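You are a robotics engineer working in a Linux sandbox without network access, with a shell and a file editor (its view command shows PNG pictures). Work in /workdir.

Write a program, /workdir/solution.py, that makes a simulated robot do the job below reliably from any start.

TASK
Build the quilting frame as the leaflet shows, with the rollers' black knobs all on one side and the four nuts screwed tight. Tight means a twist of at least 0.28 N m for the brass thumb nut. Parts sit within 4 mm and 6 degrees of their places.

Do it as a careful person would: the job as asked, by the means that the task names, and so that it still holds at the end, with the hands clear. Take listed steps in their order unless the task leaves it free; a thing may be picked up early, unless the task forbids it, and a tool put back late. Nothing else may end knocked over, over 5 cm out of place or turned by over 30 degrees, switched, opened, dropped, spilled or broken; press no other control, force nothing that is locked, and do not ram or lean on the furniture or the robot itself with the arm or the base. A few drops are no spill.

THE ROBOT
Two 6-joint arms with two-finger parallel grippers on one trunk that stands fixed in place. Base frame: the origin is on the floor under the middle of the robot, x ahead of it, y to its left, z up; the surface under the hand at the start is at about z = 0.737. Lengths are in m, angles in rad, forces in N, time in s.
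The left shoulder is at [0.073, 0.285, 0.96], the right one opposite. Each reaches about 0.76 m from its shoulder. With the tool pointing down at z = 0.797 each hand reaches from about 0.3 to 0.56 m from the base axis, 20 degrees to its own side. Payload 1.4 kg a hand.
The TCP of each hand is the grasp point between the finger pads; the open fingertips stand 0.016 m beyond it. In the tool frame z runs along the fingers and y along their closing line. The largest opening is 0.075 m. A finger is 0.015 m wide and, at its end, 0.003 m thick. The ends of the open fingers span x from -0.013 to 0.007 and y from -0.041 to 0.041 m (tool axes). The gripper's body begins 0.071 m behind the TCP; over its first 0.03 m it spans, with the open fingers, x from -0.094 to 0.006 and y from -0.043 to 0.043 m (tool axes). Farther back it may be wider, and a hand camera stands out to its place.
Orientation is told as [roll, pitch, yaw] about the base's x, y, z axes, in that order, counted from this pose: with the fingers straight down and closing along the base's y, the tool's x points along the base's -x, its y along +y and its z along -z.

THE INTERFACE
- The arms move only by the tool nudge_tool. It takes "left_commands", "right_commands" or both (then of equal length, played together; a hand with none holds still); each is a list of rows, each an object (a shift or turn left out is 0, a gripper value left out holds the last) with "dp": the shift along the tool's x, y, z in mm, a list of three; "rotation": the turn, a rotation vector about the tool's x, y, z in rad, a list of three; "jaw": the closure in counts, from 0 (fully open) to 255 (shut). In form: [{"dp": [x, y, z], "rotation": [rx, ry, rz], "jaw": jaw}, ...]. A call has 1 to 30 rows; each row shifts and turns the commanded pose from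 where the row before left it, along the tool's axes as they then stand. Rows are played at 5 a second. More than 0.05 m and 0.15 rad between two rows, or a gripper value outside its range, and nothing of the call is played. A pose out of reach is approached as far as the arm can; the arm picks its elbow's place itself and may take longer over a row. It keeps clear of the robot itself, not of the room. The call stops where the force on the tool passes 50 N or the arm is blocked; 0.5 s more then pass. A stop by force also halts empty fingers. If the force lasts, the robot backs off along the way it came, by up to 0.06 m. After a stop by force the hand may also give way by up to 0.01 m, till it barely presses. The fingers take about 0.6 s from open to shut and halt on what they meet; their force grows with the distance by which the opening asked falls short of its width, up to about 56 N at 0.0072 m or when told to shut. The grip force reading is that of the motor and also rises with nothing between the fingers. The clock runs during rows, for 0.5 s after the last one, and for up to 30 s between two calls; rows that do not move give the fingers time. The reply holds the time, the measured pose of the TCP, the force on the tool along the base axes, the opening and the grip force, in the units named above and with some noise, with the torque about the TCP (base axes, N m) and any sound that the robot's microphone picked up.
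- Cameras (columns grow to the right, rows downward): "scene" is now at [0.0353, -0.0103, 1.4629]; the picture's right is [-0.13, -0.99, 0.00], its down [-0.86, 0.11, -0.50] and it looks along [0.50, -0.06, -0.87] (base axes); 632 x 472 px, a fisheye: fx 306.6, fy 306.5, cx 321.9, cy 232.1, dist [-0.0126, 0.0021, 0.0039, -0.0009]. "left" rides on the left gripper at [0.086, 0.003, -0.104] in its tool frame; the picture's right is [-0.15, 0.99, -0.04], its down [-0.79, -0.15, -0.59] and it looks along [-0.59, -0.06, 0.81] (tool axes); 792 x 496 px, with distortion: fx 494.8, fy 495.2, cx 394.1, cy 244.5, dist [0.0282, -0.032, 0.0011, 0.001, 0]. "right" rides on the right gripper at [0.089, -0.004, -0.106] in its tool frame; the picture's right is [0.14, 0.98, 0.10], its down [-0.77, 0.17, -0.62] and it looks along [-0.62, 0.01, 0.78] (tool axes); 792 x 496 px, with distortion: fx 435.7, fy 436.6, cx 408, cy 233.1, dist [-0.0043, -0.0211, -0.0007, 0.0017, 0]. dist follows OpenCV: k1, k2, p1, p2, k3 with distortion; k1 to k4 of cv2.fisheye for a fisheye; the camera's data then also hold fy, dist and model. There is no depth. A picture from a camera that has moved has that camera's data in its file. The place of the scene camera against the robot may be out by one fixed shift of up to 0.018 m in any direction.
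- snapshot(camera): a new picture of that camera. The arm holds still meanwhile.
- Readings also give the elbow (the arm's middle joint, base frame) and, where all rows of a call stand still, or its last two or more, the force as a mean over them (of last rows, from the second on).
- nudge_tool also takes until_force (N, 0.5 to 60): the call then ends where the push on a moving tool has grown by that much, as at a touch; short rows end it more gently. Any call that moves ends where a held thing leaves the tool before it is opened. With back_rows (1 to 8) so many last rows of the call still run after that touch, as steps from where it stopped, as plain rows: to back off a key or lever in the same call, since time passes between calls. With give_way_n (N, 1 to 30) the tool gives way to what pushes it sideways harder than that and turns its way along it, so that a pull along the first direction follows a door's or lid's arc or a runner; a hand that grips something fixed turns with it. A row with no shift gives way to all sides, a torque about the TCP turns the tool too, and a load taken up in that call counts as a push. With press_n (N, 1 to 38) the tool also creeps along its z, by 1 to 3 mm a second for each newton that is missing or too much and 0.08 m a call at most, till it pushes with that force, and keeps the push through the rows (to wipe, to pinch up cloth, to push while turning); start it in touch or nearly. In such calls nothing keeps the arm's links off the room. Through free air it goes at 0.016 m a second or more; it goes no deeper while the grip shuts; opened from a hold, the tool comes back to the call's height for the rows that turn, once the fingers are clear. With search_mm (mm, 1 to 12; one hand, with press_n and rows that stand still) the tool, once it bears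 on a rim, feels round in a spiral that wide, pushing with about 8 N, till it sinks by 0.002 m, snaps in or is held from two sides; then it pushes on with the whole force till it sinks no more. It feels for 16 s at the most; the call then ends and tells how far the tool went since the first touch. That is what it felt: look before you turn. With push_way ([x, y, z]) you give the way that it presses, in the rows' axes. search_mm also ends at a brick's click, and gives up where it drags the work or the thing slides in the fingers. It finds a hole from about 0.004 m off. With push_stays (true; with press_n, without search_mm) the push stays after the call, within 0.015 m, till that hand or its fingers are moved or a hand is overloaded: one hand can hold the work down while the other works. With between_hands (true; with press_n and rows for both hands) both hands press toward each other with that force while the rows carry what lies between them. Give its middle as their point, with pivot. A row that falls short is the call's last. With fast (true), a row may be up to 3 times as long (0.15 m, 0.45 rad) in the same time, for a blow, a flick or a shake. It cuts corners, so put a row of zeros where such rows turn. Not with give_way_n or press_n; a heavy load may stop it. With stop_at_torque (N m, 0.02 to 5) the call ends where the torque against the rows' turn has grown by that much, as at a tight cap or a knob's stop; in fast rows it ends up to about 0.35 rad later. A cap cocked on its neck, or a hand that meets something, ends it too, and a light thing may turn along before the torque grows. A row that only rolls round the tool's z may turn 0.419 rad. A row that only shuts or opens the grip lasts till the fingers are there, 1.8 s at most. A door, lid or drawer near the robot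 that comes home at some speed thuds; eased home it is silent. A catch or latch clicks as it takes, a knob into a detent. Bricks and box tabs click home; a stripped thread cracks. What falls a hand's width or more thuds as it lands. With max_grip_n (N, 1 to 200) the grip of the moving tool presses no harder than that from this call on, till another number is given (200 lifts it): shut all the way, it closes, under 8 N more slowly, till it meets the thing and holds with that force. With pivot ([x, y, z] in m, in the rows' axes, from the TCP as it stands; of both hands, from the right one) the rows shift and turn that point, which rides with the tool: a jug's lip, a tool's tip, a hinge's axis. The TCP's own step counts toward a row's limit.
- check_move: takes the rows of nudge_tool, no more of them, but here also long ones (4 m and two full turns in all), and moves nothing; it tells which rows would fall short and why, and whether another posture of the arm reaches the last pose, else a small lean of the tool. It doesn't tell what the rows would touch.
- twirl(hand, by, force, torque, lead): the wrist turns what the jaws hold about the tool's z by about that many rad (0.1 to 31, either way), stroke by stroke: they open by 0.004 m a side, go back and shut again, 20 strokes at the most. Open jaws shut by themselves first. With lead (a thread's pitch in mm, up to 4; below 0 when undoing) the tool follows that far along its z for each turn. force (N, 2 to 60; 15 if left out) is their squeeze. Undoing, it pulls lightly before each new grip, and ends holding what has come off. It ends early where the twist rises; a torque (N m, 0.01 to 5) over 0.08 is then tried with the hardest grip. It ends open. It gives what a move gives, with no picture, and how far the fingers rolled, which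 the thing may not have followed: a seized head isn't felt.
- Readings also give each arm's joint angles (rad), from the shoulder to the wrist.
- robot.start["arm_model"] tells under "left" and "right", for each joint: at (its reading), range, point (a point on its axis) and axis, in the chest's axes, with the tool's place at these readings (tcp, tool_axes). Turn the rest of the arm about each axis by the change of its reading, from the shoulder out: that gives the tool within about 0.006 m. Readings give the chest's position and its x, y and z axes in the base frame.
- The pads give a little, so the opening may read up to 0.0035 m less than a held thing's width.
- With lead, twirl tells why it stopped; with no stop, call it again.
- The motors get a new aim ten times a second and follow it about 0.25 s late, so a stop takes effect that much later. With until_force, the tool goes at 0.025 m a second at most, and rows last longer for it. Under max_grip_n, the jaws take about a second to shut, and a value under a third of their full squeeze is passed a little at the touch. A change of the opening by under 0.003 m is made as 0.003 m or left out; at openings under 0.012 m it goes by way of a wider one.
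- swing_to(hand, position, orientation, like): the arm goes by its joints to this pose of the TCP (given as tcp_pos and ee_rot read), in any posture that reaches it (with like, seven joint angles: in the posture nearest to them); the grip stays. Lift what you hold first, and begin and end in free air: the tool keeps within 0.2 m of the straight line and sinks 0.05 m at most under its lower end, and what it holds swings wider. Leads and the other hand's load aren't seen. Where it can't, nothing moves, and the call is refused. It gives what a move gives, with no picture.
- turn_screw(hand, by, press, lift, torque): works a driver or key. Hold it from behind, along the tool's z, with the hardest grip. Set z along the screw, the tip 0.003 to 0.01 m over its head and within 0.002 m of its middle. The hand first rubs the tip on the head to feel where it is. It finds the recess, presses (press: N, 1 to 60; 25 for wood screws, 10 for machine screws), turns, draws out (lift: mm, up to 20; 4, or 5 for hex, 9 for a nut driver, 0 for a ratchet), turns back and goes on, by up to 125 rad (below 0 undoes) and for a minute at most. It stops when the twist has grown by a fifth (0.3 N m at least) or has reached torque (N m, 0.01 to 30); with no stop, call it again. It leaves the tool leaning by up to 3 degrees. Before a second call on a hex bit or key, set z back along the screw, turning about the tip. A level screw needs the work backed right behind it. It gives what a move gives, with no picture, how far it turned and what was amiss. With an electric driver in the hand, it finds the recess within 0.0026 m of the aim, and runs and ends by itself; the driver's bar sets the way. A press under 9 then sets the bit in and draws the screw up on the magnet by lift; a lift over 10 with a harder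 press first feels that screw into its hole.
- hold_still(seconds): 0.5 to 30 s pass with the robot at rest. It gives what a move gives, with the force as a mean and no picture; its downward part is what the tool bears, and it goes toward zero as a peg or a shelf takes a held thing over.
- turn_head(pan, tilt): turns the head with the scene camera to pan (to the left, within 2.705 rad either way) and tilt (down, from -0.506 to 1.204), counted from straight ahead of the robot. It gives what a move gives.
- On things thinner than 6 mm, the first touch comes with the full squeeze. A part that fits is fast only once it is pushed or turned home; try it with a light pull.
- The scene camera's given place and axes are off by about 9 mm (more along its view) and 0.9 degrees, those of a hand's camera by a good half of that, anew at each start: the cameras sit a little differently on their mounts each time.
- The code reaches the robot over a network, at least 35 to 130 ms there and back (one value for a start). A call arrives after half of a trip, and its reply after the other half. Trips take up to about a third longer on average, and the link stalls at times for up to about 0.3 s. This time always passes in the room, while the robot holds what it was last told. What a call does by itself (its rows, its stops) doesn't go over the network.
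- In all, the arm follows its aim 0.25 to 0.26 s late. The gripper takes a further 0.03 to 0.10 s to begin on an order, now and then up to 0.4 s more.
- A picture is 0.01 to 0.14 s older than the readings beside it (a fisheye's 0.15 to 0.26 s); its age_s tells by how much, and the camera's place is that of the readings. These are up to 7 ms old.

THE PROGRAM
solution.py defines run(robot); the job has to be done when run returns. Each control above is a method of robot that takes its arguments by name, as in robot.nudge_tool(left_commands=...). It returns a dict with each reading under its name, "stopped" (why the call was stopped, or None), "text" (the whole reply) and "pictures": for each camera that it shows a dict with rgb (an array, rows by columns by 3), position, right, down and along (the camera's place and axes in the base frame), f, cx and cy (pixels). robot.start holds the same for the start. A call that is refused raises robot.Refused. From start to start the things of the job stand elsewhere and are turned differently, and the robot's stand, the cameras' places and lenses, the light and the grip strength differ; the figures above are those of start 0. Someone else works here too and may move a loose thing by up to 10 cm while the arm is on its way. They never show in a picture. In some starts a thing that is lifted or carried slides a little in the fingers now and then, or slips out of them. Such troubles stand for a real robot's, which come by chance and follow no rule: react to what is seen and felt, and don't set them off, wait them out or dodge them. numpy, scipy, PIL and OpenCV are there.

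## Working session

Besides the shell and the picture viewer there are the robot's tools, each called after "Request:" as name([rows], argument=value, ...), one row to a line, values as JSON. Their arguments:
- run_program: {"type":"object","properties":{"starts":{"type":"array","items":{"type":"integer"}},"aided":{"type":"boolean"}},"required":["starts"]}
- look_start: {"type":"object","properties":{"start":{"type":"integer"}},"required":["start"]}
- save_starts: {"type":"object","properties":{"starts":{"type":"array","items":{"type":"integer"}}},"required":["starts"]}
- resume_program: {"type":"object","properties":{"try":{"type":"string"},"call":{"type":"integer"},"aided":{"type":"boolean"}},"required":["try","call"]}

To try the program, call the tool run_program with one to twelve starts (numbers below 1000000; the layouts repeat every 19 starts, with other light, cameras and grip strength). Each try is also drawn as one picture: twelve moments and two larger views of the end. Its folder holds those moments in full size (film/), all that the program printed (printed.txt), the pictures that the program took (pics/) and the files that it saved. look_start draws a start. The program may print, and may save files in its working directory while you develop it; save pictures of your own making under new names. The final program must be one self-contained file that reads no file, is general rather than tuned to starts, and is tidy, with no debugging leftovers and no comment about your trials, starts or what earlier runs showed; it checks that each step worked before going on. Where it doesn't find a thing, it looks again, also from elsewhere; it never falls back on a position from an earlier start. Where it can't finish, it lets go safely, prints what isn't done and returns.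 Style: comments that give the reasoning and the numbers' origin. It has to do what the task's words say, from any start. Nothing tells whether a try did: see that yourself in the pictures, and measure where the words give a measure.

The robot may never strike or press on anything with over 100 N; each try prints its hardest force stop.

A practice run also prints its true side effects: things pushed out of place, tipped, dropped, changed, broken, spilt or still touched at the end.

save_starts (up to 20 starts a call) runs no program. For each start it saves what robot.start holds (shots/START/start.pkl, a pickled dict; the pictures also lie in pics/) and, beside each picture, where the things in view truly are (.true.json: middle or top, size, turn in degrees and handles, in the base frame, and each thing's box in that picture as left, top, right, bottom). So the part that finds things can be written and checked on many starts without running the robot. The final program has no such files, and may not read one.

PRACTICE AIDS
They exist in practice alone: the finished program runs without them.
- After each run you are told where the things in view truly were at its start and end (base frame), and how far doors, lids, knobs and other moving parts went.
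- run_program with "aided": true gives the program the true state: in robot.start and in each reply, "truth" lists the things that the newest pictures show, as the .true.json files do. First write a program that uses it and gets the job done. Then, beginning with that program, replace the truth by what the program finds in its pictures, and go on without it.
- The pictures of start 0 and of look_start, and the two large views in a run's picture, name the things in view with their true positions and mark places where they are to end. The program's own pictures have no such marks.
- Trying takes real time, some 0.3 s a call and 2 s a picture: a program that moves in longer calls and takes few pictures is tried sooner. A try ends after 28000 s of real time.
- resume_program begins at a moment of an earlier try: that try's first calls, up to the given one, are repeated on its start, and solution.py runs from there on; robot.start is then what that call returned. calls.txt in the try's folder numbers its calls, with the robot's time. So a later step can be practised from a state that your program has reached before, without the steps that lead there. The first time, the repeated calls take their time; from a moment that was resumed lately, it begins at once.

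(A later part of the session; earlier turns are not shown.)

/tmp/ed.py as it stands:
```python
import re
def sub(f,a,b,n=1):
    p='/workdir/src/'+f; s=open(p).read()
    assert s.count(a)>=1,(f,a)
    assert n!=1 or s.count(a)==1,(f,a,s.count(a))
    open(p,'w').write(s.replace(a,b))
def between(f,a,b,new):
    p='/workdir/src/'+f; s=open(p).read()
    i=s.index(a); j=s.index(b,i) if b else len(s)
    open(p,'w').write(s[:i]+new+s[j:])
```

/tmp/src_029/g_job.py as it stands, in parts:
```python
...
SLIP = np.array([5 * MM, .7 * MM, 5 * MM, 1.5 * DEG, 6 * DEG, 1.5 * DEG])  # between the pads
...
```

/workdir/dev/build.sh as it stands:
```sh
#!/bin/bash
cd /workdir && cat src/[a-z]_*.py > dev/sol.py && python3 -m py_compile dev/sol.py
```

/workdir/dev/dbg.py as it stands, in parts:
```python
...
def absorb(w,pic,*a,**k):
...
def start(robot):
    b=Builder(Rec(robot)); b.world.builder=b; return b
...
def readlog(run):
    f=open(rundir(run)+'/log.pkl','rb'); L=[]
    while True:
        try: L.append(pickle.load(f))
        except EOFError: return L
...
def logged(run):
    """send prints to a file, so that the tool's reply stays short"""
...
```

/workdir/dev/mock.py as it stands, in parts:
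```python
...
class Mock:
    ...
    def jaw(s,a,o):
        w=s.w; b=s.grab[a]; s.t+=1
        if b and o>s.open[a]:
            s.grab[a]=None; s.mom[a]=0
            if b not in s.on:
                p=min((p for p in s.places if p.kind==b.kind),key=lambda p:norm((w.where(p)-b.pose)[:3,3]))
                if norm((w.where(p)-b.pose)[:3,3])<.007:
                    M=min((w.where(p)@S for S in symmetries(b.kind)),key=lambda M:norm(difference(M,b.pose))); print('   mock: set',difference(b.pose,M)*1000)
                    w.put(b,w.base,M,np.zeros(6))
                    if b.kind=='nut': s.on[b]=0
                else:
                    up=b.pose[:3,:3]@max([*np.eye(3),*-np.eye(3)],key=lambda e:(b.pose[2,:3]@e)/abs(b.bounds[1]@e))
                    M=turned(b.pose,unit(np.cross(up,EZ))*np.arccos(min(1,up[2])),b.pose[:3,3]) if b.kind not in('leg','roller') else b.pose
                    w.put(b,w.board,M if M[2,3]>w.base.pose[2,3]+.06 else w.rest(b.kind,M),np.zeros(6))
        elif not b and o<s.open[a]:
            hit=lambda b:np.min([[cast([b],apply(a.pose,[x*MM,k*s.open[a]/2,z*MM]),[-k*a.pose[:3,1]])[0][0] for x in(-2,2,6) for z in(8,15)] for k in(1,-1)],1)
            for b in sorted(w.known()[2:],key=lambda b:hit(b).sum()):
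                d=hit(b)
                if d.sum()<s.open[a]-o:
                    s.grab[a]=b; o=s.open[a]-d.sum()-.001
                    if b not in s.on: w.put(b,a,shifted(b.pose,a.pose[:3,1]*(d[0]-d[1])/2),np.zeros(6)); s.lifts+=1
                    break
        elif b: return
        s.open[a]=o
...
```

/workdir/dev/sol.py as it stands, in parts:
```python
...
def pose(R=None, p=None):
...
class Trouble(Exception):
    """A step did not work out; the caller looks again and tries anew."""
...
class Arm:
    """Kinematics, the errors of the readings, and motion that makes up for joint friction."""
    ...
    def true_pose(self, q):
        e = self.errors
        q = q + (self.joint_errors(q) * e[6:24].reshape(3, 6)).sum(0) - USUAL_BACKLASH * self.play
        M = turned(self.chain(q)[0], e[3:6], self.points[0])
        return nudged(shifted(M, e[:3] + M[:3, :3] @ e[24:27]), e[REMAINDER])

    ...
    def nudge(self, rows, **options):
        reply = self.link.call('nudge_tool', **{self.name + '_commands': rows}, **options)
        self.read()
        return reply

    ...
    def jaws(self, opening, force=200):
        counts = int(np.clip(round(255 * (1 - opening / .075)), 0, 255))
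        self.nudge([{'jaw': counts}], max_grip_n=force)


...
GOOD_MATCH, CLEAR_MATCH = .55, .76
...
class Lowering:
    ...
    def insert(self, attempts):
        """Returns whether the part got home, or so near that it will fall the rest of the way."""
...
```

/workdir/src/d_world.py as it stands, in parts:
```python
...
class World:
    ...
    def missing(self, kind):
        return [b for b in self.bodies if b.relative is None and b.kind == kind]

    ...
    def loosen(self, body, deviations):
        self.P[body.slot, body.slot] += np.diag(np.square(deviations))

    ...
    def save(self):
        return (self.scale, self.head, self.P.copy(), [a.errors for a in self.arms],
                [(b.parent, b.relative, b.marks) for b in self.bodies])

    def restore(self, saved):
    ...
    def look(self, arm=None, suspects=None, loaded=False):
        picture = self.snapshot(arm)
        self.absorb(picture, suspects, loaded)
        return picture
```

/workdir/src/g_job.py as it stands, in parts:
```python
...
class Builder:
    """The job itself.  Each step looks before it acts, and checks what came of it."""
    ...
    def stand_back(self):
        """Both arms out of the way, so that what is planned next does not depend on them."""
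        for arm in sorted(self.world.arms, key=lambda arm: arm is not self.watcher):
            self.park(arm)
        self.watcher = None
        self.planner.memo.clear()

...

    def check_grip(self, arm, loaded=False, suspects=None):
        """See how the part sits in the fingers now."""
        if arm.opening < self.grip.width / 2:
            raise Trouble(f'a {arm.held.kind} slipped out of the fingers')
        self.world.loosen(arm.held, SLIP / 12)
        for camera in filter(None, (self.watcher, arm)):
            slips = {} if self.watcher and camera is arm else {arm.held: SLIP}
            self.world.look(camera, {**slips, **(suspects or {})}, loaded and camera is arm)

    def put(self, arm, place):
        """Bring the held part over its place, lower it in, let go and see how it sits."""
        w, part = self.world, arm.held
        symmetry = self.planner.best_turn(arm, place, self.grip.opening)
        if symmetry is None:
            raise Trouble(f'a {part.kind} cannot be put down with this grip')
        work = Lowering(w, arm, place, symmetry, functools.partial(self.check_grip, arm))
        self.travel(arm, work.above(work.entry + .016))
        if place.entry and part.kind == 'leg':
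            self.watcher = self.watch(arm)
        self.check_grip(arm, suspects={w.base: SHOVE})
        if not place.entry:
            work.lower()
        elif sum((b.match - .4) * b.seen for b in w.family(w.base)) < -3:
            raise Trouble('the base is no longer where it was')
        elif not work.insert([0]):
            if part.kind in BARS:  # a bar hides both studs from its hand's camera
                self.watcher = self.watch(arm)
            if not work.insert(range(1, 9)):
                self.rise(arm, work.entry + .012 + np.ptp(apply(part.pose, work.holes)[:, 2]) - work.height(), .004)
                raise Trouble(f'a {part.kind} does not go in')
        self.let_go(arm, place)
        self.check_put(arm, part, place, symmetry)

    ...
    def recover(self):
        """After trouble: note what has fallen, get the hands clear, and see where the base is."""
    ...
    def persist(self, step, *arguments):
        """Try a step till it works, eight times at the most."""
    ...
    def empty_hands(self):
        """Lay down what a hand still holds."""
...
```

```bash
cd /workdir && bash dev/build.sh && (timeout 560 python dev/mock.py 9 > /tmp/m9.txt 2>&1 & timeout 560 python dev/mock.py 4 3 9 > /tmp/m4.txt 2>&1; wait; cat /tmp/m9.txt /tmp/m4.txt)
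```

```text
Trying again, as a leg does not sit right.
Trying again, as a leg does not sit right.
Trying again, as a leg does not sit right.
Trying again, as a leg does not sit right.
Trying again, as a leg does not sit right.
Trying again, as a leg does not sit right.
Trying again, as a leg does not sit right.
Trying again, as a leg does not sit right.
Giving up, as a leg does not sit right.
Not done: leg in place, leg in place, leg in place, rail in place, rail in place, roller in place, roller in p
real 156 s, cpu 149 s
robot time 694.8000000000185
Trying again, as a leg does not sit right.
Trying again, as a leg does not sit right.
Trying again, as the right arm does not reach [0.5 0.1 0.9].
Trying again, as a leg does not sit right.
Trying again, as the right arm does not reach [0.5 0.1 0.9].
Trying again, as the right arm does not reach [0.5 0.1 0.9].
Trying again, as the right arm does not reach [0.5 0.1 0.9].
Trying again, as a leg does not sit right.
Trying again, as a leg does not sit right.
Giving up, as a leg does not sit right.
Not done: leg in place, leg in place, rail in place, rail in place, roller in place, roller in place, roller i
real 277 s, cpu 270 s
robot time 969.8000000000644
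```

```bash
cd /workdir && grep -v "^         try" /tmp/mock9/log.txt | cut -c1-200 | head -90
```

```text
  look #8 right cam 2.1mm 0.28deg s=0.9672 f=0.89 (0.7s)  boa0:0.55/171[-0.3  1.7  2.6][-0.  -0.  -0.1] bas1:0.87/217[-0.5 -1.3  0. ][ 0.   0.  -0.1] leg4:0.87/47[-0.  1. -0.][-0.1  0.   3. ] leg5:0.8
  look #10 right cam 0.7mm 0.10deg s=0.9627 f=0.89 (0.1s)  boa0:0.87/134[-1.3 -0.6  1.1][-0.  0.  0.]
  look #14 left cam 4.0mm 0.16deg s=0.9562 f=0.87 (0.5s)  boa0:0.47/125[-3.4 -2.7  1.7][-0.  -0.   0.1]
  look #16 left cam 1.5mm 0.17deg s=0.9504 f=0.89 (0.1s)  boa0:0.73/269[-1.6 -1.4  2. ][ 0.  -0.   0.1]
  look #19 scene cam 2.3mm 0.19deg s=0.9498 f=0.00 (0.2s)  boa0:0.65/189 leg2:0.61/43 leg3:0.60/35 leg4:0.63/32 leg5:0.65/27
  look #21 right cam 0.2mm 0.04deg s=0.9497 f=0.89 (0.1s) 
  look #25 left cam 0.2mm 0.04deg s=0.9494 f=0.89 (0.2s) 
TAKE leg 0 left True 60.00001079005815 0.02278455054547692
  look #31 left cam 1.2mm 0.27deg s=0.9475 f=0.89 (0.1s) 
  look #33 left cam 0.7mm 0.09deg s=0.9468 f=0.89 (0.1s) 
  look #39 left cam 0.7mm 0.11deg s=0.9474 f=0.89 (0.1s)  leg2:0.89/38
  look #44 right cam 0.2mm 0.05deg s=0.9475 f=0.89 (0.3s)  leg2:0.81/20 rol10:0.61/12
  look #45 left cam 0.2mm 0.02deg s=0.9475 f=0.89 (0.1s)  leg2:0.89/51
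  look #47 right cam 0.1mm 0.01deg s=0.9475 f=0.89 (0.7s)  leg2:0.76/18 rol10:0.64/9
  look #48 left cam 0.1mm 0.07deg s=0.9474 f=0.89 (0.1s)  leg2:0.89/51
  look #50 right cam 0.1mm 0.01deg s=0.9474 f=0.89 (0.7s)  leg2:0.76/12
  look #51 left cam 0.1mm 0.01deg s=0.9474 f=0.89 (0.1s)  leg2:0.89/51
      dip 10.2
      lower 1.2 -6.6
      lower -3.0 -9.9
  look #55 right cam 0.1mm 0.00deg s=0.9472 f=0.89 (0.8s) 
  look #56 left cam 1.8mm 0.12deg s=0.9471 f=0.87 (0.2s)  leg2:0.89/48[ 4.4 -0.1  3. ][ 0.  -0.2 -0. ]
      seen -9.1
  look #60 left cam 1.1mm 0.03deg s=0.9471 f=0.89 (0.7s)  leg2:0.89/46[-5.6  0.7 15.7][0.2 1.1 0.3]
      sits [-5.3  1.  14.9  4.7 19.8  4.5] 0.8905114997283633
  look #67 left cam 0.9mm 0.05deg s=0.9474 f=0.89 (0.3s)  leg2:0.80/61[ 0.7  1.6 10.1][-0.4  1.6 -0.4]
      sits [ 0.7  1.5  9.6 -5.9 28.2 -6.2] 0.7995317543861425
Trying again, as a leg does not sit right.
  look #70 scene cam 2.0mm 0.11deg s=0.9473 f=0.00 (0.3s)  leg2:0.64/27 leg3:0.60/39 leg4:0.64/33 leg5:0.64/28
      sits [ 0.7  1.6  9.6 -5.9 28.9 -6.9] 0.6389647600106914
TAKE leg 0 left True 30.002783736715852 0.02273613514644752
  look #74 left cam 3.2mm 0.14deg s=0.9457 f=0.89 (0.2s)  leg2:0.83/54[-1.6 -0.5  2.8][ 0.6 -1.5  0.4]
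  look #76 left cam 0.8mm 0.15deg s=0.9460 f=0.89 (0.1s) 
  look #82 left cam 0.6mm 0.10deg s=0.9474 f=0.89 (0.1s)  leg2:0.87/75[ 1.7  0.1 -1.4][-0.1  1.   0. ]
  look #86 right cam 0.2mm 0.03deg s=0.9474 f=0.89 (0.3s)  leg2:0.79/26
  look #87 left cam 0.4mm 0.03deg s=0.9474 f=0.89 (0.1s)  leg2:0.88/74
  look #89 right cam 0.1mm 0.01deg s=0.9474 f=0.89 (0.3s)  leg2:0.82/22
  look #90 left cam 0.3mm 0.03deg s=0.9474 f=0.89 (0.1s)  leg2:0.88/73
  look #92 right cam 0.1mm 0.02deg s=0.9474 f=0.89 (0.7s)  leg2:0.77/15 rol10:0.63/26
  look #93 left cam 0.1mm 0.01deg s=0.9474 f=0.89 (0.1s)  leg2:0.88/74
      dip 10.2
      lower 1.2 -4.6
      lower -3.0 -6.3
  look #97 right cam 0.1mm 0.01deg s=0.9474 f=0.89 (0.7s)  leg2:0.81/9 rol10:0.59/18
  look #98 left cam 0.5mm 0.07deg s=0.9473 f=0.89 (0.1s)  leg2:0.88/64
      seen -6.5
   mock: set [-4.1  0.2 -5.6  0.5 10.3  2.6]
  look #102 left cam 0.6mm 0.09deg s=0.9474 f=0.89 (0.1s) 
      sits [ 0.  -0.1 -0.7  0.9 -4.1  0.6] 0.7924561863331029
TAKE leg 1 right True 45.00000557036337 0.022737231759620447
  look #112 right cam 0.7mm 0.18deg s=0.9476 f=0.89 (0.4s)  rol10:0.63/18 kee11:0.88/28[-0.7 -0.1  0.7][0.9 0.4 0. ]
  look #114 right cam 0.2mm 0.02deg s=0.9477 f=0.89 (0.3s)  rol10:0.64/10
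  look #120 right cam 0.2mm 0.03deg s=0.9477 f=0.89 (0.4s)  leg4:0.88/70
  look #125 left cam 0.7mm 0.03deg s=0.9478 f=0.89 (0.7s)  leg4:0.78/27
  look #126 right cam 0.3mm 0.06deg s=0.9478 f=0.89 (0.1s)  leg4:0.87/60
  look #128 left cam 0.1mm 0.02deg s=0.9479 f=0.89 (0.4s)  leg4:0.77/24
  look #129 right cam 0.5mm 0.03deg s=0.9478 f=0.89 (0.1s)  leg4:0.88/63
  look #131 left cam 0.0mm 0.00deg s=0.9479 f=0.89 (0.2s)  leg4:0.82/25
  look #132 right cam 0.1mm 0.02deg s=0.9479 f=0.89 (0.1s)  leg4:0.89/62
      dip 10.2
      lower 1.2 -6.2
      lower -3.0 -7.1
  look #136 left cam 0.0mm 0.00deg s=0.9480 f=0.89 (0.6s)  leg4:0.80/8
  look #137 right cam 0.7mm 0.18deg s=0.9480 f=0.89 (0.1s)  leg4:0.89/53
      seen -7.0
  look #141 right cam 0.5mm 0.08deg s=0.9480 f=0.89 (0.8s)  leg4:0.87/53[-4.  -1.9 15.6][-0.4  0.8  0.2]
      sits [-3.9 -1.6 14.8 -5.7 14.5  4. ] 0.8726083733893715
  look #146 right cam 1.8mm 0.10deg s=0.9478 f=0.89 (1.5s)  leg4:0.75/61[-0.2  1.5  9.5][-1.7  0.7 -0.6] rol10:0.61/13
      sits [ -0.1   1.5   9.  -29.1  13.4 -10.9] 0.7456300656735501
Trying again, as a leg does not sit right.
  look #149 scene cam 0.4mm 0.03deg s=0.9479 f=0.00 (0.3s)  boa0:0.63/180 leg2:0.65/27 leg3:0.60/39 leg4:0.32/28 leg5:0.63/29
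      sits [ -0.1   1.5   9.  -29.3  13.3 -11. ] 0.31910723468543795
TAKE leg 1 right True 45.02575178611757 0.022749451576821476
  look #153 right cam 3.1mm 0.08deg s=0.9477 f=0.89 (0.3s)  leg4:0.89/60[-0.5 -0.5  2.7][ 1.3 -0.8 -0.4]
  look #156 right cam 1.8mm 0.30deg s=0.9476 f=0.89 (0.1s)  bas1:0.64/12[ 2.8  3.  -0. ][-0.  0. -1.]
  look #162 right cam 1.6mm 0.13deg s=0.9478 f=0.89 (0.1s)  leg4:0.87/61
  look #165 left cam 0.8mm 0.12deg s=0.9480 f=0.89 (0.2s)  bas1:0.87/107[1.  3.6 0. ][ 0.  -0.  -0.5] leg2:0.54/14 leg4:0.86/28
  look #166 right cam 0.9mm 0.15deg s=0.9479 f=0.89 (0.1s)  leg4:0.87/61
  look #168 left cam 0.1mm 0.02deg s=0.9480 f=0.89 (0.2s)  leg4:0.83/25
  look #169 right cam 0.4mm 0.05deg s=0.9479 f=0.89 (0.1s)  leg4:0.88/65
  look #171 left cam 0.1mm 0.01deg s=0.9480 f=0.89 (0.2s)  leg4:0.80/23
  look #172 right cam 0.2mm 0.02deg s=0.9480 f=0.89 (0.1s)  leg4:0.88/65
      dip 10.2
      lower 1.2 -6.0
      lower -3.0 -7.0
  look #176 left cam 0.1mm 0.00deg s=0.9480 f=0.89 (0.6s)  leg4:0.80/8
  look #177 right cam 0.5mm 0.10deg s=0.9480 f=0.89 (0.1s)  leg4:0.88/55
      seen -6.7
  look #181 right cam 0.3mm 0.10deg s=0.9480 f=0.89 (0.8s)  leg4:0.89/53[-3.9 -2.6 15.4][-0.4  1.   0.2]
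      sits [-3.8 -2.2 14.6 -5.7 17.5  3.1] 0.8860650080766906
```

```bash
cd /workdir && sed -i 's/\[:3,3\])<.007:/[:3,3])<.016:/' dev/mock.py && (timeout 570 python dev/mock.py 9 > /tmp/m9.txt 2>&1 & timeout 570 python dev/mock.py 4 3 9 > /tmp/m4.txt 2>&1; wait; cat /tmp/m9.txt /tmp/m4.txt); grep -E "^(TAKE|SCREW|Trying|!|Giving|Not|The)" /tmp/mock9/log.txt | cut -c1-100 | head -50;  grep -E "^(TAKE|SCREW|Trying|!|Giving|Not|The)" /tmp/mock4/log.txt | cut -c1-100 | head -50
```

```text
The frame is built and its four nuts are tight.
real 264 s, cpu 259 s
robot time 2256.2000000000594
Trying again, as the right arm does not reach [0.5 0.1 0.9].
Trying again, as the right arm does not reach [0.5 0.1 0.9].
Trying again, as the right arm does not reach [0.5 0.1 0.9].
Trying again, as the right arm does not reach [0.5 0.1 0.8].
Trying again, as the right arm does not reach [0.5 0.1 0.9].
Trying again, as the right arm does not reach [0.5 0.1 0.9].
Trying again, as the right arm does not reach [0.5 0.1 0.9].
Giving up, as the right arm does not reach [0.5 0.1 0.9].
Not done: leg in place, leg in place, rail in place, rail in place, roller in place, roller in place, roller i
real 261 s, cpu 257 s
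robot time 1033.200000000077
TAKE leg 0 left True 60.00001079005815 0.02278455054547692
TAKE leg 1 right True 45.00000020032621 0.022730034265070254
TAKE leg 2 right True 67.50002937046547 0.02275483131503151
TAKE leg 3 right True 22.500515982516493 0.022745075600785824
TAKE rail 4 left True 22.50085022593667 0.018953655689779268
TAKE rail 5 right True 30.000000000099238 0.01894715950729521
TAKE roller 6 left True 15.000000000213843 0.02283462417307275
TAKE roller 7 left True 15.000000000213843 0.022827668407159437
TAKE roller 8 left True 15.000000000213843 0.022827377877378038
TAKE keeper 9 right False 45.000346371033245 0.018940709759972415
TAKE keeper 9 left True 22.500000000138336 0.018942262626228255
TAKE keeper 10 right False 15.000000000213843 0.011364448334997838
TAKE keeper 10 right True 30.00000000009925 0.01893984377942959
TAKE nut 11 left True 37.500000000074714 0.025570962512716296
SCREW left [ 50.   46.1 -63.9] 0.007042592193144515
TAKE nut 12 right True 45.00000000005729 0.02556987726582572
SCREW right [ 50.   70.7 -19.3] 0.007145468721172943
TAKE nut 13 left True 15.000000000213843 0.02557167361251654
SCREW left [  10.    89.2 -110.8] 0.006892194873457602
TAKE nut 14 right True 22.500000000138336 0.025569061898944166
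SCREW right [ 30.  108.8 -41.2] 0.006814895767158657
SCREW left [ 45.   41.1 -58.9] 4.165556043456142e-05
SCREW right [45.  60.8 -9.2] 6.379233376130333e-05
SCREW left [  10.    89.2 -110.8] 7.397605575887312e-06
SCREW right [ 30.  108.8 -41.2] 5.162829129679025e-05
The frame is built and its four nuts are tight.
TAKE shove rail 4.605550241877203 right 49.03347407277116 [ 10.4 -99.5   0. ] True
TAKE shove rail 4.496107076142296 right 49.03347407277117 [ 10.4 -99.5   0. ] True
TAKE shove rail 4.491532498471356 right 49.033474072771185 [ 10.4 -99.5   0. ] True
TAKE shove rail 4.490155863107958 right 49.03347407277116 [ 10.4 -99.5   0. ] True
TAKE shove rail 4.488798371540682 right 49.03347407277116 [ 10.3 -99.5   0. ] True
TAKE leg 0 right False 15.000144964688582 0.02247210992402485
TAKE leg 0 left True 60.00000000003308 0.022470553274953703
TAKE leg 1 right True 45.00000507592517 0.02247996527549605
TAKE leg 2 right True 45.00003149761299 0.022482360289568747
Trying again, as the right arm does not reach [0.5 0.1 0.9].
TAKE leg 2 right True 45.0000000000573 0.022470934520443464
Trying again, as the right arm does not reach [0.5 0.1 0.9].
TAKE leg 2 right True 45.00000000005729 0.022476260726351966
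Trying again, as the right arm does not reach [0.5 0.1 0.9].
TAKE leg 2 right True 45.0000000000573 0.02247803830231241
Trying again, as the right arm does not reach [0.5 0.1 0.8].
TAKE leg 2 right True 45.00000000005729 0.02247395336577019
Trying again, as the right arm does not reach [0.5 0.1 0.9].
TAKE leg 2 right True 45.0000000000573 0.022471808544967234
Trying again, as the right arm does not reach [0.5 0.1 0.9].
TAKE leg 2 right True 45.0000000000573 0.02247058991715896
Trying again, as the right arm does not reach [0.5 0.1 0.9].
TAKE leg 2 right True 45.00000000005729 0.02246979503798641
Giving up, as the right arm does not reach [0.5 0.1 0.9].
Not done: leg in place, leg in place, rail in place, rail in place, roller in place, roller in place
```

```bash
cd /workdir && grep -v "^         try" /tmp/mock4/log.txt | cut -c1-170 | awk '/TAKE leg 2/{c++} c>=1' | head -40
```

```text
TAKE leg 2 right True 45.00003149761299 0.022482360289568747
  look #217 right cam 0.7mm 0.17deg s=0.9368 f=0.89 (0.1s) 
  look #219 right cam 0.2mm 0.17deg s=0.9368 f=0.89 (0.1s) 
  look #225 right cam 0.1mm 0.04deg s=0.9369 f=0.89 (0.1s)  leg4:0.87/62
  look #230 left cam 0.2mm 0.12deg s=0.9366 f=0.89 (0.8s)  leg4:0.64/51[25.5  0.1  1.3][-0.1 -6.9 -0.2]
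  look #231 right cam 0.6mm 0.10deg s=0.9365 f=0.74 (1.3s)  leg3:0.51/46 leg4:0.02/59
Trying again, as the right arm does not reach [0.5 0.1 0.9].
  look #236 scene cam 0.7mm 0.05deg s=0.9365 f=0.00 (1.1s)  leg2:0.62/19
  look #239 right cam 1.9mm 0.26deg s=0.9363 f=0.76 (0.5s)  leg4:0.84/56[-22.6  -0.6  -4.1][0.2 9.  0. ] rol8:0.61/19 rol10:0.63/26
  look #241 right cam 1.9mm 0.22deg s=0.9363 f=0.89 (0.3s)  leg4:0.78/60[-1.   0.2  0.7][-0.3 -0.5 -0.1]
  look #247 right cam 0.2mm 0.04deg s=0.9363 f=0.89 (0.3s)  leg4:0.80/58[-1.8  0.3  1.6][-0.3 -1.2 -0.1]
  look #253 right cam 0.1mm 0.01deg s=0.9363 f=0.89 (0.3s)  leg4:0.80/59
      dip 10.0
      lower 1.0 -4.3
      lower -3.0 -5.9
  look #262 right cam 0.3mm 0.04deg s=0.9363 f=0.89 (0.3s)  leg4:0.85/59
      seen -5.9
   mock: set [ -1.8  -1.2  -5.9   2.4   5.4 -22.2]
  look #266 right cam 0.2mm 0.03deg s=0.9363 f=0.89 (0.3s) 
      sits [-0.  -0.   0.1  1.7  3.7 -3. ] 0.8251554071501079
TAKE leg 2 right True 45.0000000000573 0.022470934520443464
  look #273 right cam 0.2mm 0.13deg s=0.9363 f=0.89 (0.2s) 
  look #275 right cam 0.2mm 0.02deg s=0.9363 f=0.89 (0.2s) 
  look #281 right cam 0.1mm 0.02deg s=0.9364 f=0.89 (0.1s)  leg4:0.86/65
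  look #285 left cam 0.1mm 0.01deg s=0.9363 f=0.89 (0.8s)  leg4:0.68/40[26.5  0.1  1.1][-0.2 -5.  -0.4]
  look #286 right cam 0.8mm 0.08deg s=0.9363 f=0.73 (1.3s)  leg3:0.44/42 leg4:0.02/52
Trying again, as the right arm does not reach [0.5 0.1 0.9].
  look #291 scene cam 0.4mm 0.03deg s=0.9363 f=0.00 (1.2s)  leg2:0.61/18
  look #295 left cam 0.2mm 0.01deg s=0.9364 f=0.89 (0.4s)  leg4:0.86/26[-26.2  -0.1  -0.2][ 0.3  4.5 -0.1]
  look #296 right cam 0.6mm 0.09deg s=0.9364 f=0.89 (0.2s)  leg4:0.83/58
  look #298 left cam 0.1mm 0.01deg s=0.9364 f=0.89 (0.2s)  leg4:0.82/30
  look #299 right cam 0.1mm 0.05deg s=0.9365 f=0.89 (0.1s)  leg4:0.86/60
  look #301 left cam 0.0mm 0.00deg s=0.9365 f=0.89 (0.2s)  leg4:0.80/30
  look #302 right cam 0.2mm 0.01deg s=0.9365 f=0.89 (0.1s)  leg4:0.85/61
      dip 10.0
      lower 1.0 -4.5
      lower -3.0 -8.5
  look #306 left cam 0.1mm 0.01deg s=0.9365 f=0.89 (0.5s)  leg4:0.82/11
  look #307 right cam 0.5mm 0.06deg s=0.9365 f=0.89 (0.1s)  leg4:0.86/48
      seen -8.2
```

```bash
cd /workdir && cat > dev/slips.py <<'E'
import sys; sys.path.insert(0,'/workdir/dev')
from dbg import *
import re
for d in sorted(glob.glob('/workdir/runs/'+sys.argv[1]+'/log.txt')):
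    run=d.split('/')[-2]; last=''; L=None
    for l in open(d):
        if l.startswith(('TAKE','SCREW')): last=' '.join(l.split()[:4])
        m=re.match(r'   #(\d+) nudge_tool: (.*)',l)
        if m and 'held' in m.group(2) and last.startswith('TAKE'):
            L=L or readlog(run); n=int(m.group(1))
            if n>=len(L): continue
            side='left' if 'left_commands' in L[n][1] else 'right'
            k=max(i for i in range(n) if L[i][0]=='nudge_tool' and any('jaw' in r for r in L[i][1].get(side+'_commands',[])))
            p,p0=np.array(L[n][2][side+'_tcp_pos']),np.array(L[k][2][side+'_tcp_pos'])
            print(run,n,last,'dt %.1f'%(L[n][2]['t']-L[k][2]['t']),'d',(p-p0)*1000,'z %.3f'%p[2])
E
python dev/slips.py '0*'
```

```text
029_start142 329 TAKE roller 8 left dt 5.5 d [ -0.4  -4.1 159.4] z 0.941
029_start142 881 TAKE nut 12 right dt 2.5 d [ 0.3 -1.  23.9] z 0.800
029_start142 902 TAKE nut 12 left dt 2.1 d [-1.2  2.2 24.1] z 0.808
029_start142 926 TAKE nut 12 left dt 6.2 d [-54.   40.7 161.6] z 0.936
032_start118 226 TAKE leg 1 right dt 4.6 d [ 8.9  7.  63.8] z 0.891
033_start198 358 TAKE roller 8 left dt 5.2 d [  7.6   2.4 117.4] z 0.894
033_start201 309 TAKE roller 7 left dt 2.5 d [ 3.9 -1.6 33.8] z 0.798
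033_start201 409 TAKE keeper 9 left dt 5.4 d [  2.6  -3.  138.5] z 0.897
033_start203 245 TAKE rail 5 left dt 2.4 d [ 2.   1.4 22.5] z 0.810
```

```bash
cd /workdir && cat > /tmp/e1.py <<'E'
import sys; sys.path.insert(0,'/workdir/dev')
from ed import *
between('g_job.py','    def check_grip(','    def put(self, arm, place)','''    def check_grip(self, arm, loaded=False, suspects=None):
        """See how the part sits in the fingers now."""
        w, part = self.world, arm.held
        if arm.opening < self.grip.width / 2:
            raise Trouble(f'a {part.kind} slipped out of the fingers')
        w.loosen(part, SLIP / 12)
        before, slips = w.save(), {part: SLIP, **(suspects or {})}
        if self.watcher:
            w.look(self.watcher, slips)
        picture = w.look(arm, suspects if self.watcher else slips, loaded)
        if self.watcher and part.match < GOOD_MATCH - .1:  # the other hand took something behind it for the part
            w.restore(before)
            w.absorb(picture, slips, loaded)

''')
E
python /tmp/e1.py && bash dev/build.sh && cat > dev/stub_drop.py <<'E'
import sys; sys.path.insert(0,'/workdir/dev')
from dbg import *
KINDS=('leg','nut')
S=dict(h=None,n=0)
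_follow=Arm.follow
def follow(a,path,force=None):
    if a.held and S['h'] is not None:
        zs=[a.true_pose(q)[2,3]-S['z'] for q in path]
        ks=[i for i,z in enumerate(zs) if z>S['h']] or ([int(np.argmax(np.array(zs)>max(zs)-.005))] if len(path)>16 or zs[-1]<max(zs)-.01 else [])
        if ks:
            S['h']=None; _follow(a,path[:ks[0]+1],force); o=a.opening
            a.jaws(o+.006); a.nudge([{'dp':[0,0,0]}]*3); a.jaws(0)
            print('! dropped',a.held.kind,'#%d'%a.link.robot.n,'from %.0f'%(zs[ks[0]]*1000),'opening %.1f'%(a.opening*1000))
            raise Trouble('TEST drop')
    return _follow(a,path,force)
Arm.follow=follow
_take=Builder.take
def take(s,part,arm,grip):
    if S.pop('arm',None):
        S['h']=S['rng'].uniform(.02,.12) if part.kind=='leg' else S['rng'].uniform(.05,.17)
    S['z']=(part.pose@grip.relative)[2,3]
    return _take(s,part,arm,grip)
Builder.take=take
class Enough(Exception): pass
_view=Builder.view
def view(s,*a,**k):
    S['n']+=1
    if S['n']>16: raise Enough('too many views')
    return _view(s,*a,**k)
Builder.view=view
def main(robot):
    b=Builder(robot); w=b.world; S['rng']=np.random.default_rng(int(abs(robot.start['left_tcp_pos'][0])*1e6))
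    b.persist(b.survey); t0=time.time()
    for p in b.places:
        if p.kind not in KINDS or any(not s.part for s in p.supports): continue
        if time.time()-t0>4200: break
        S.update(arm=True,n=0,h=None)
        try: b.persist(b.fill,p); print('! ok',p.kind)
        except (Trouble,Enough) as e:
            print('! FAILED',p.kind,'#%d'%b.link.robot.n,e); S['n']=0
            b.recover(); b.empty_hands()
            for m in w.missing(p.kind): m.kind='gone'
    b.stand_back()
def run(robot):
    out=sys.stdout; import io; sys.stdout=io.StringIO()
    logged(main)(robot); sys.stdout=out
    print(*[l.strip()[:80] for l in open('log.txt') if l.startswith(('! F','! C'))],'ok:',sum(l.startswith('! ok') for l in open('log.txt')))
E
cp dev/stub_drop.py solution.py && cat > /tmp/mk.py <<'E'
import sys,os; sys.path.insert(0,'/workdir/dev'); sys.path.insert(0,'/workdir')
import mock, solution
d='/tmp/mockd'; os.system('rm -rf %s; mkdir %s'%(d,d)); os.chdir(d)
solution.run(mock.Mock(int(sys.argv[1])))
E
timeout 400 python /tmp/mk.py 2; grep -E "^(TAKE|SCREW|Trying|!|Giving|Not|The)" /tmp/mockd/log.txt | cut -c1-100 | head -50
```

```text
! FAILED leg #346 too many views ok: 6
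TAKE leg 0 left True 67.50000084231512 0.022990399226251623
! dropped leg #44 from 56 opening 0.0
Trying again, as TEST drop.
TAKE leg 0 right False 15.000156237663392 0.023007384829887477
TAKE leg 0 left True 30.00000000508698 0.022981258454828173
! ok leg
TAKE leg 1 right True 30.000014725592166 0.022978163656266322
! dropped leg #159 from 25 opening 5.7
Trying again, as TEST drop.
TAKE leg 1 right True 30.000000450872903 0.02298059216442459
! ok leg
TAKE leg 2 right True 52.50000000004397 0.022985901447841097
! dropped leg #265 from 67 opening 22.1
Trying again, as TEST drop.
! ok leg
! FAILED leg #346 too many views
TAKE nut 11 left True 30.000000000099238 0.025858413547743434
! dropped nut #364 from 122 opening 24.6
Trying again, as TEST drop.
! ok nut
TAKE nut 12 right True 37.50000000007467 0.025857621090225776
! dropped nut #394 from 80 opening 24.8
Trying again, as TEST drop.
! ok nut
TAKE nut 13 left True 15.000000000213843 0.025856866520537904
! dropped nut #427 from 71 opening 0.0
Trying again, as TEST drop.
TAKE nut 13 left True 15.000000000213843 0.02585679070674946
! ok nut
```

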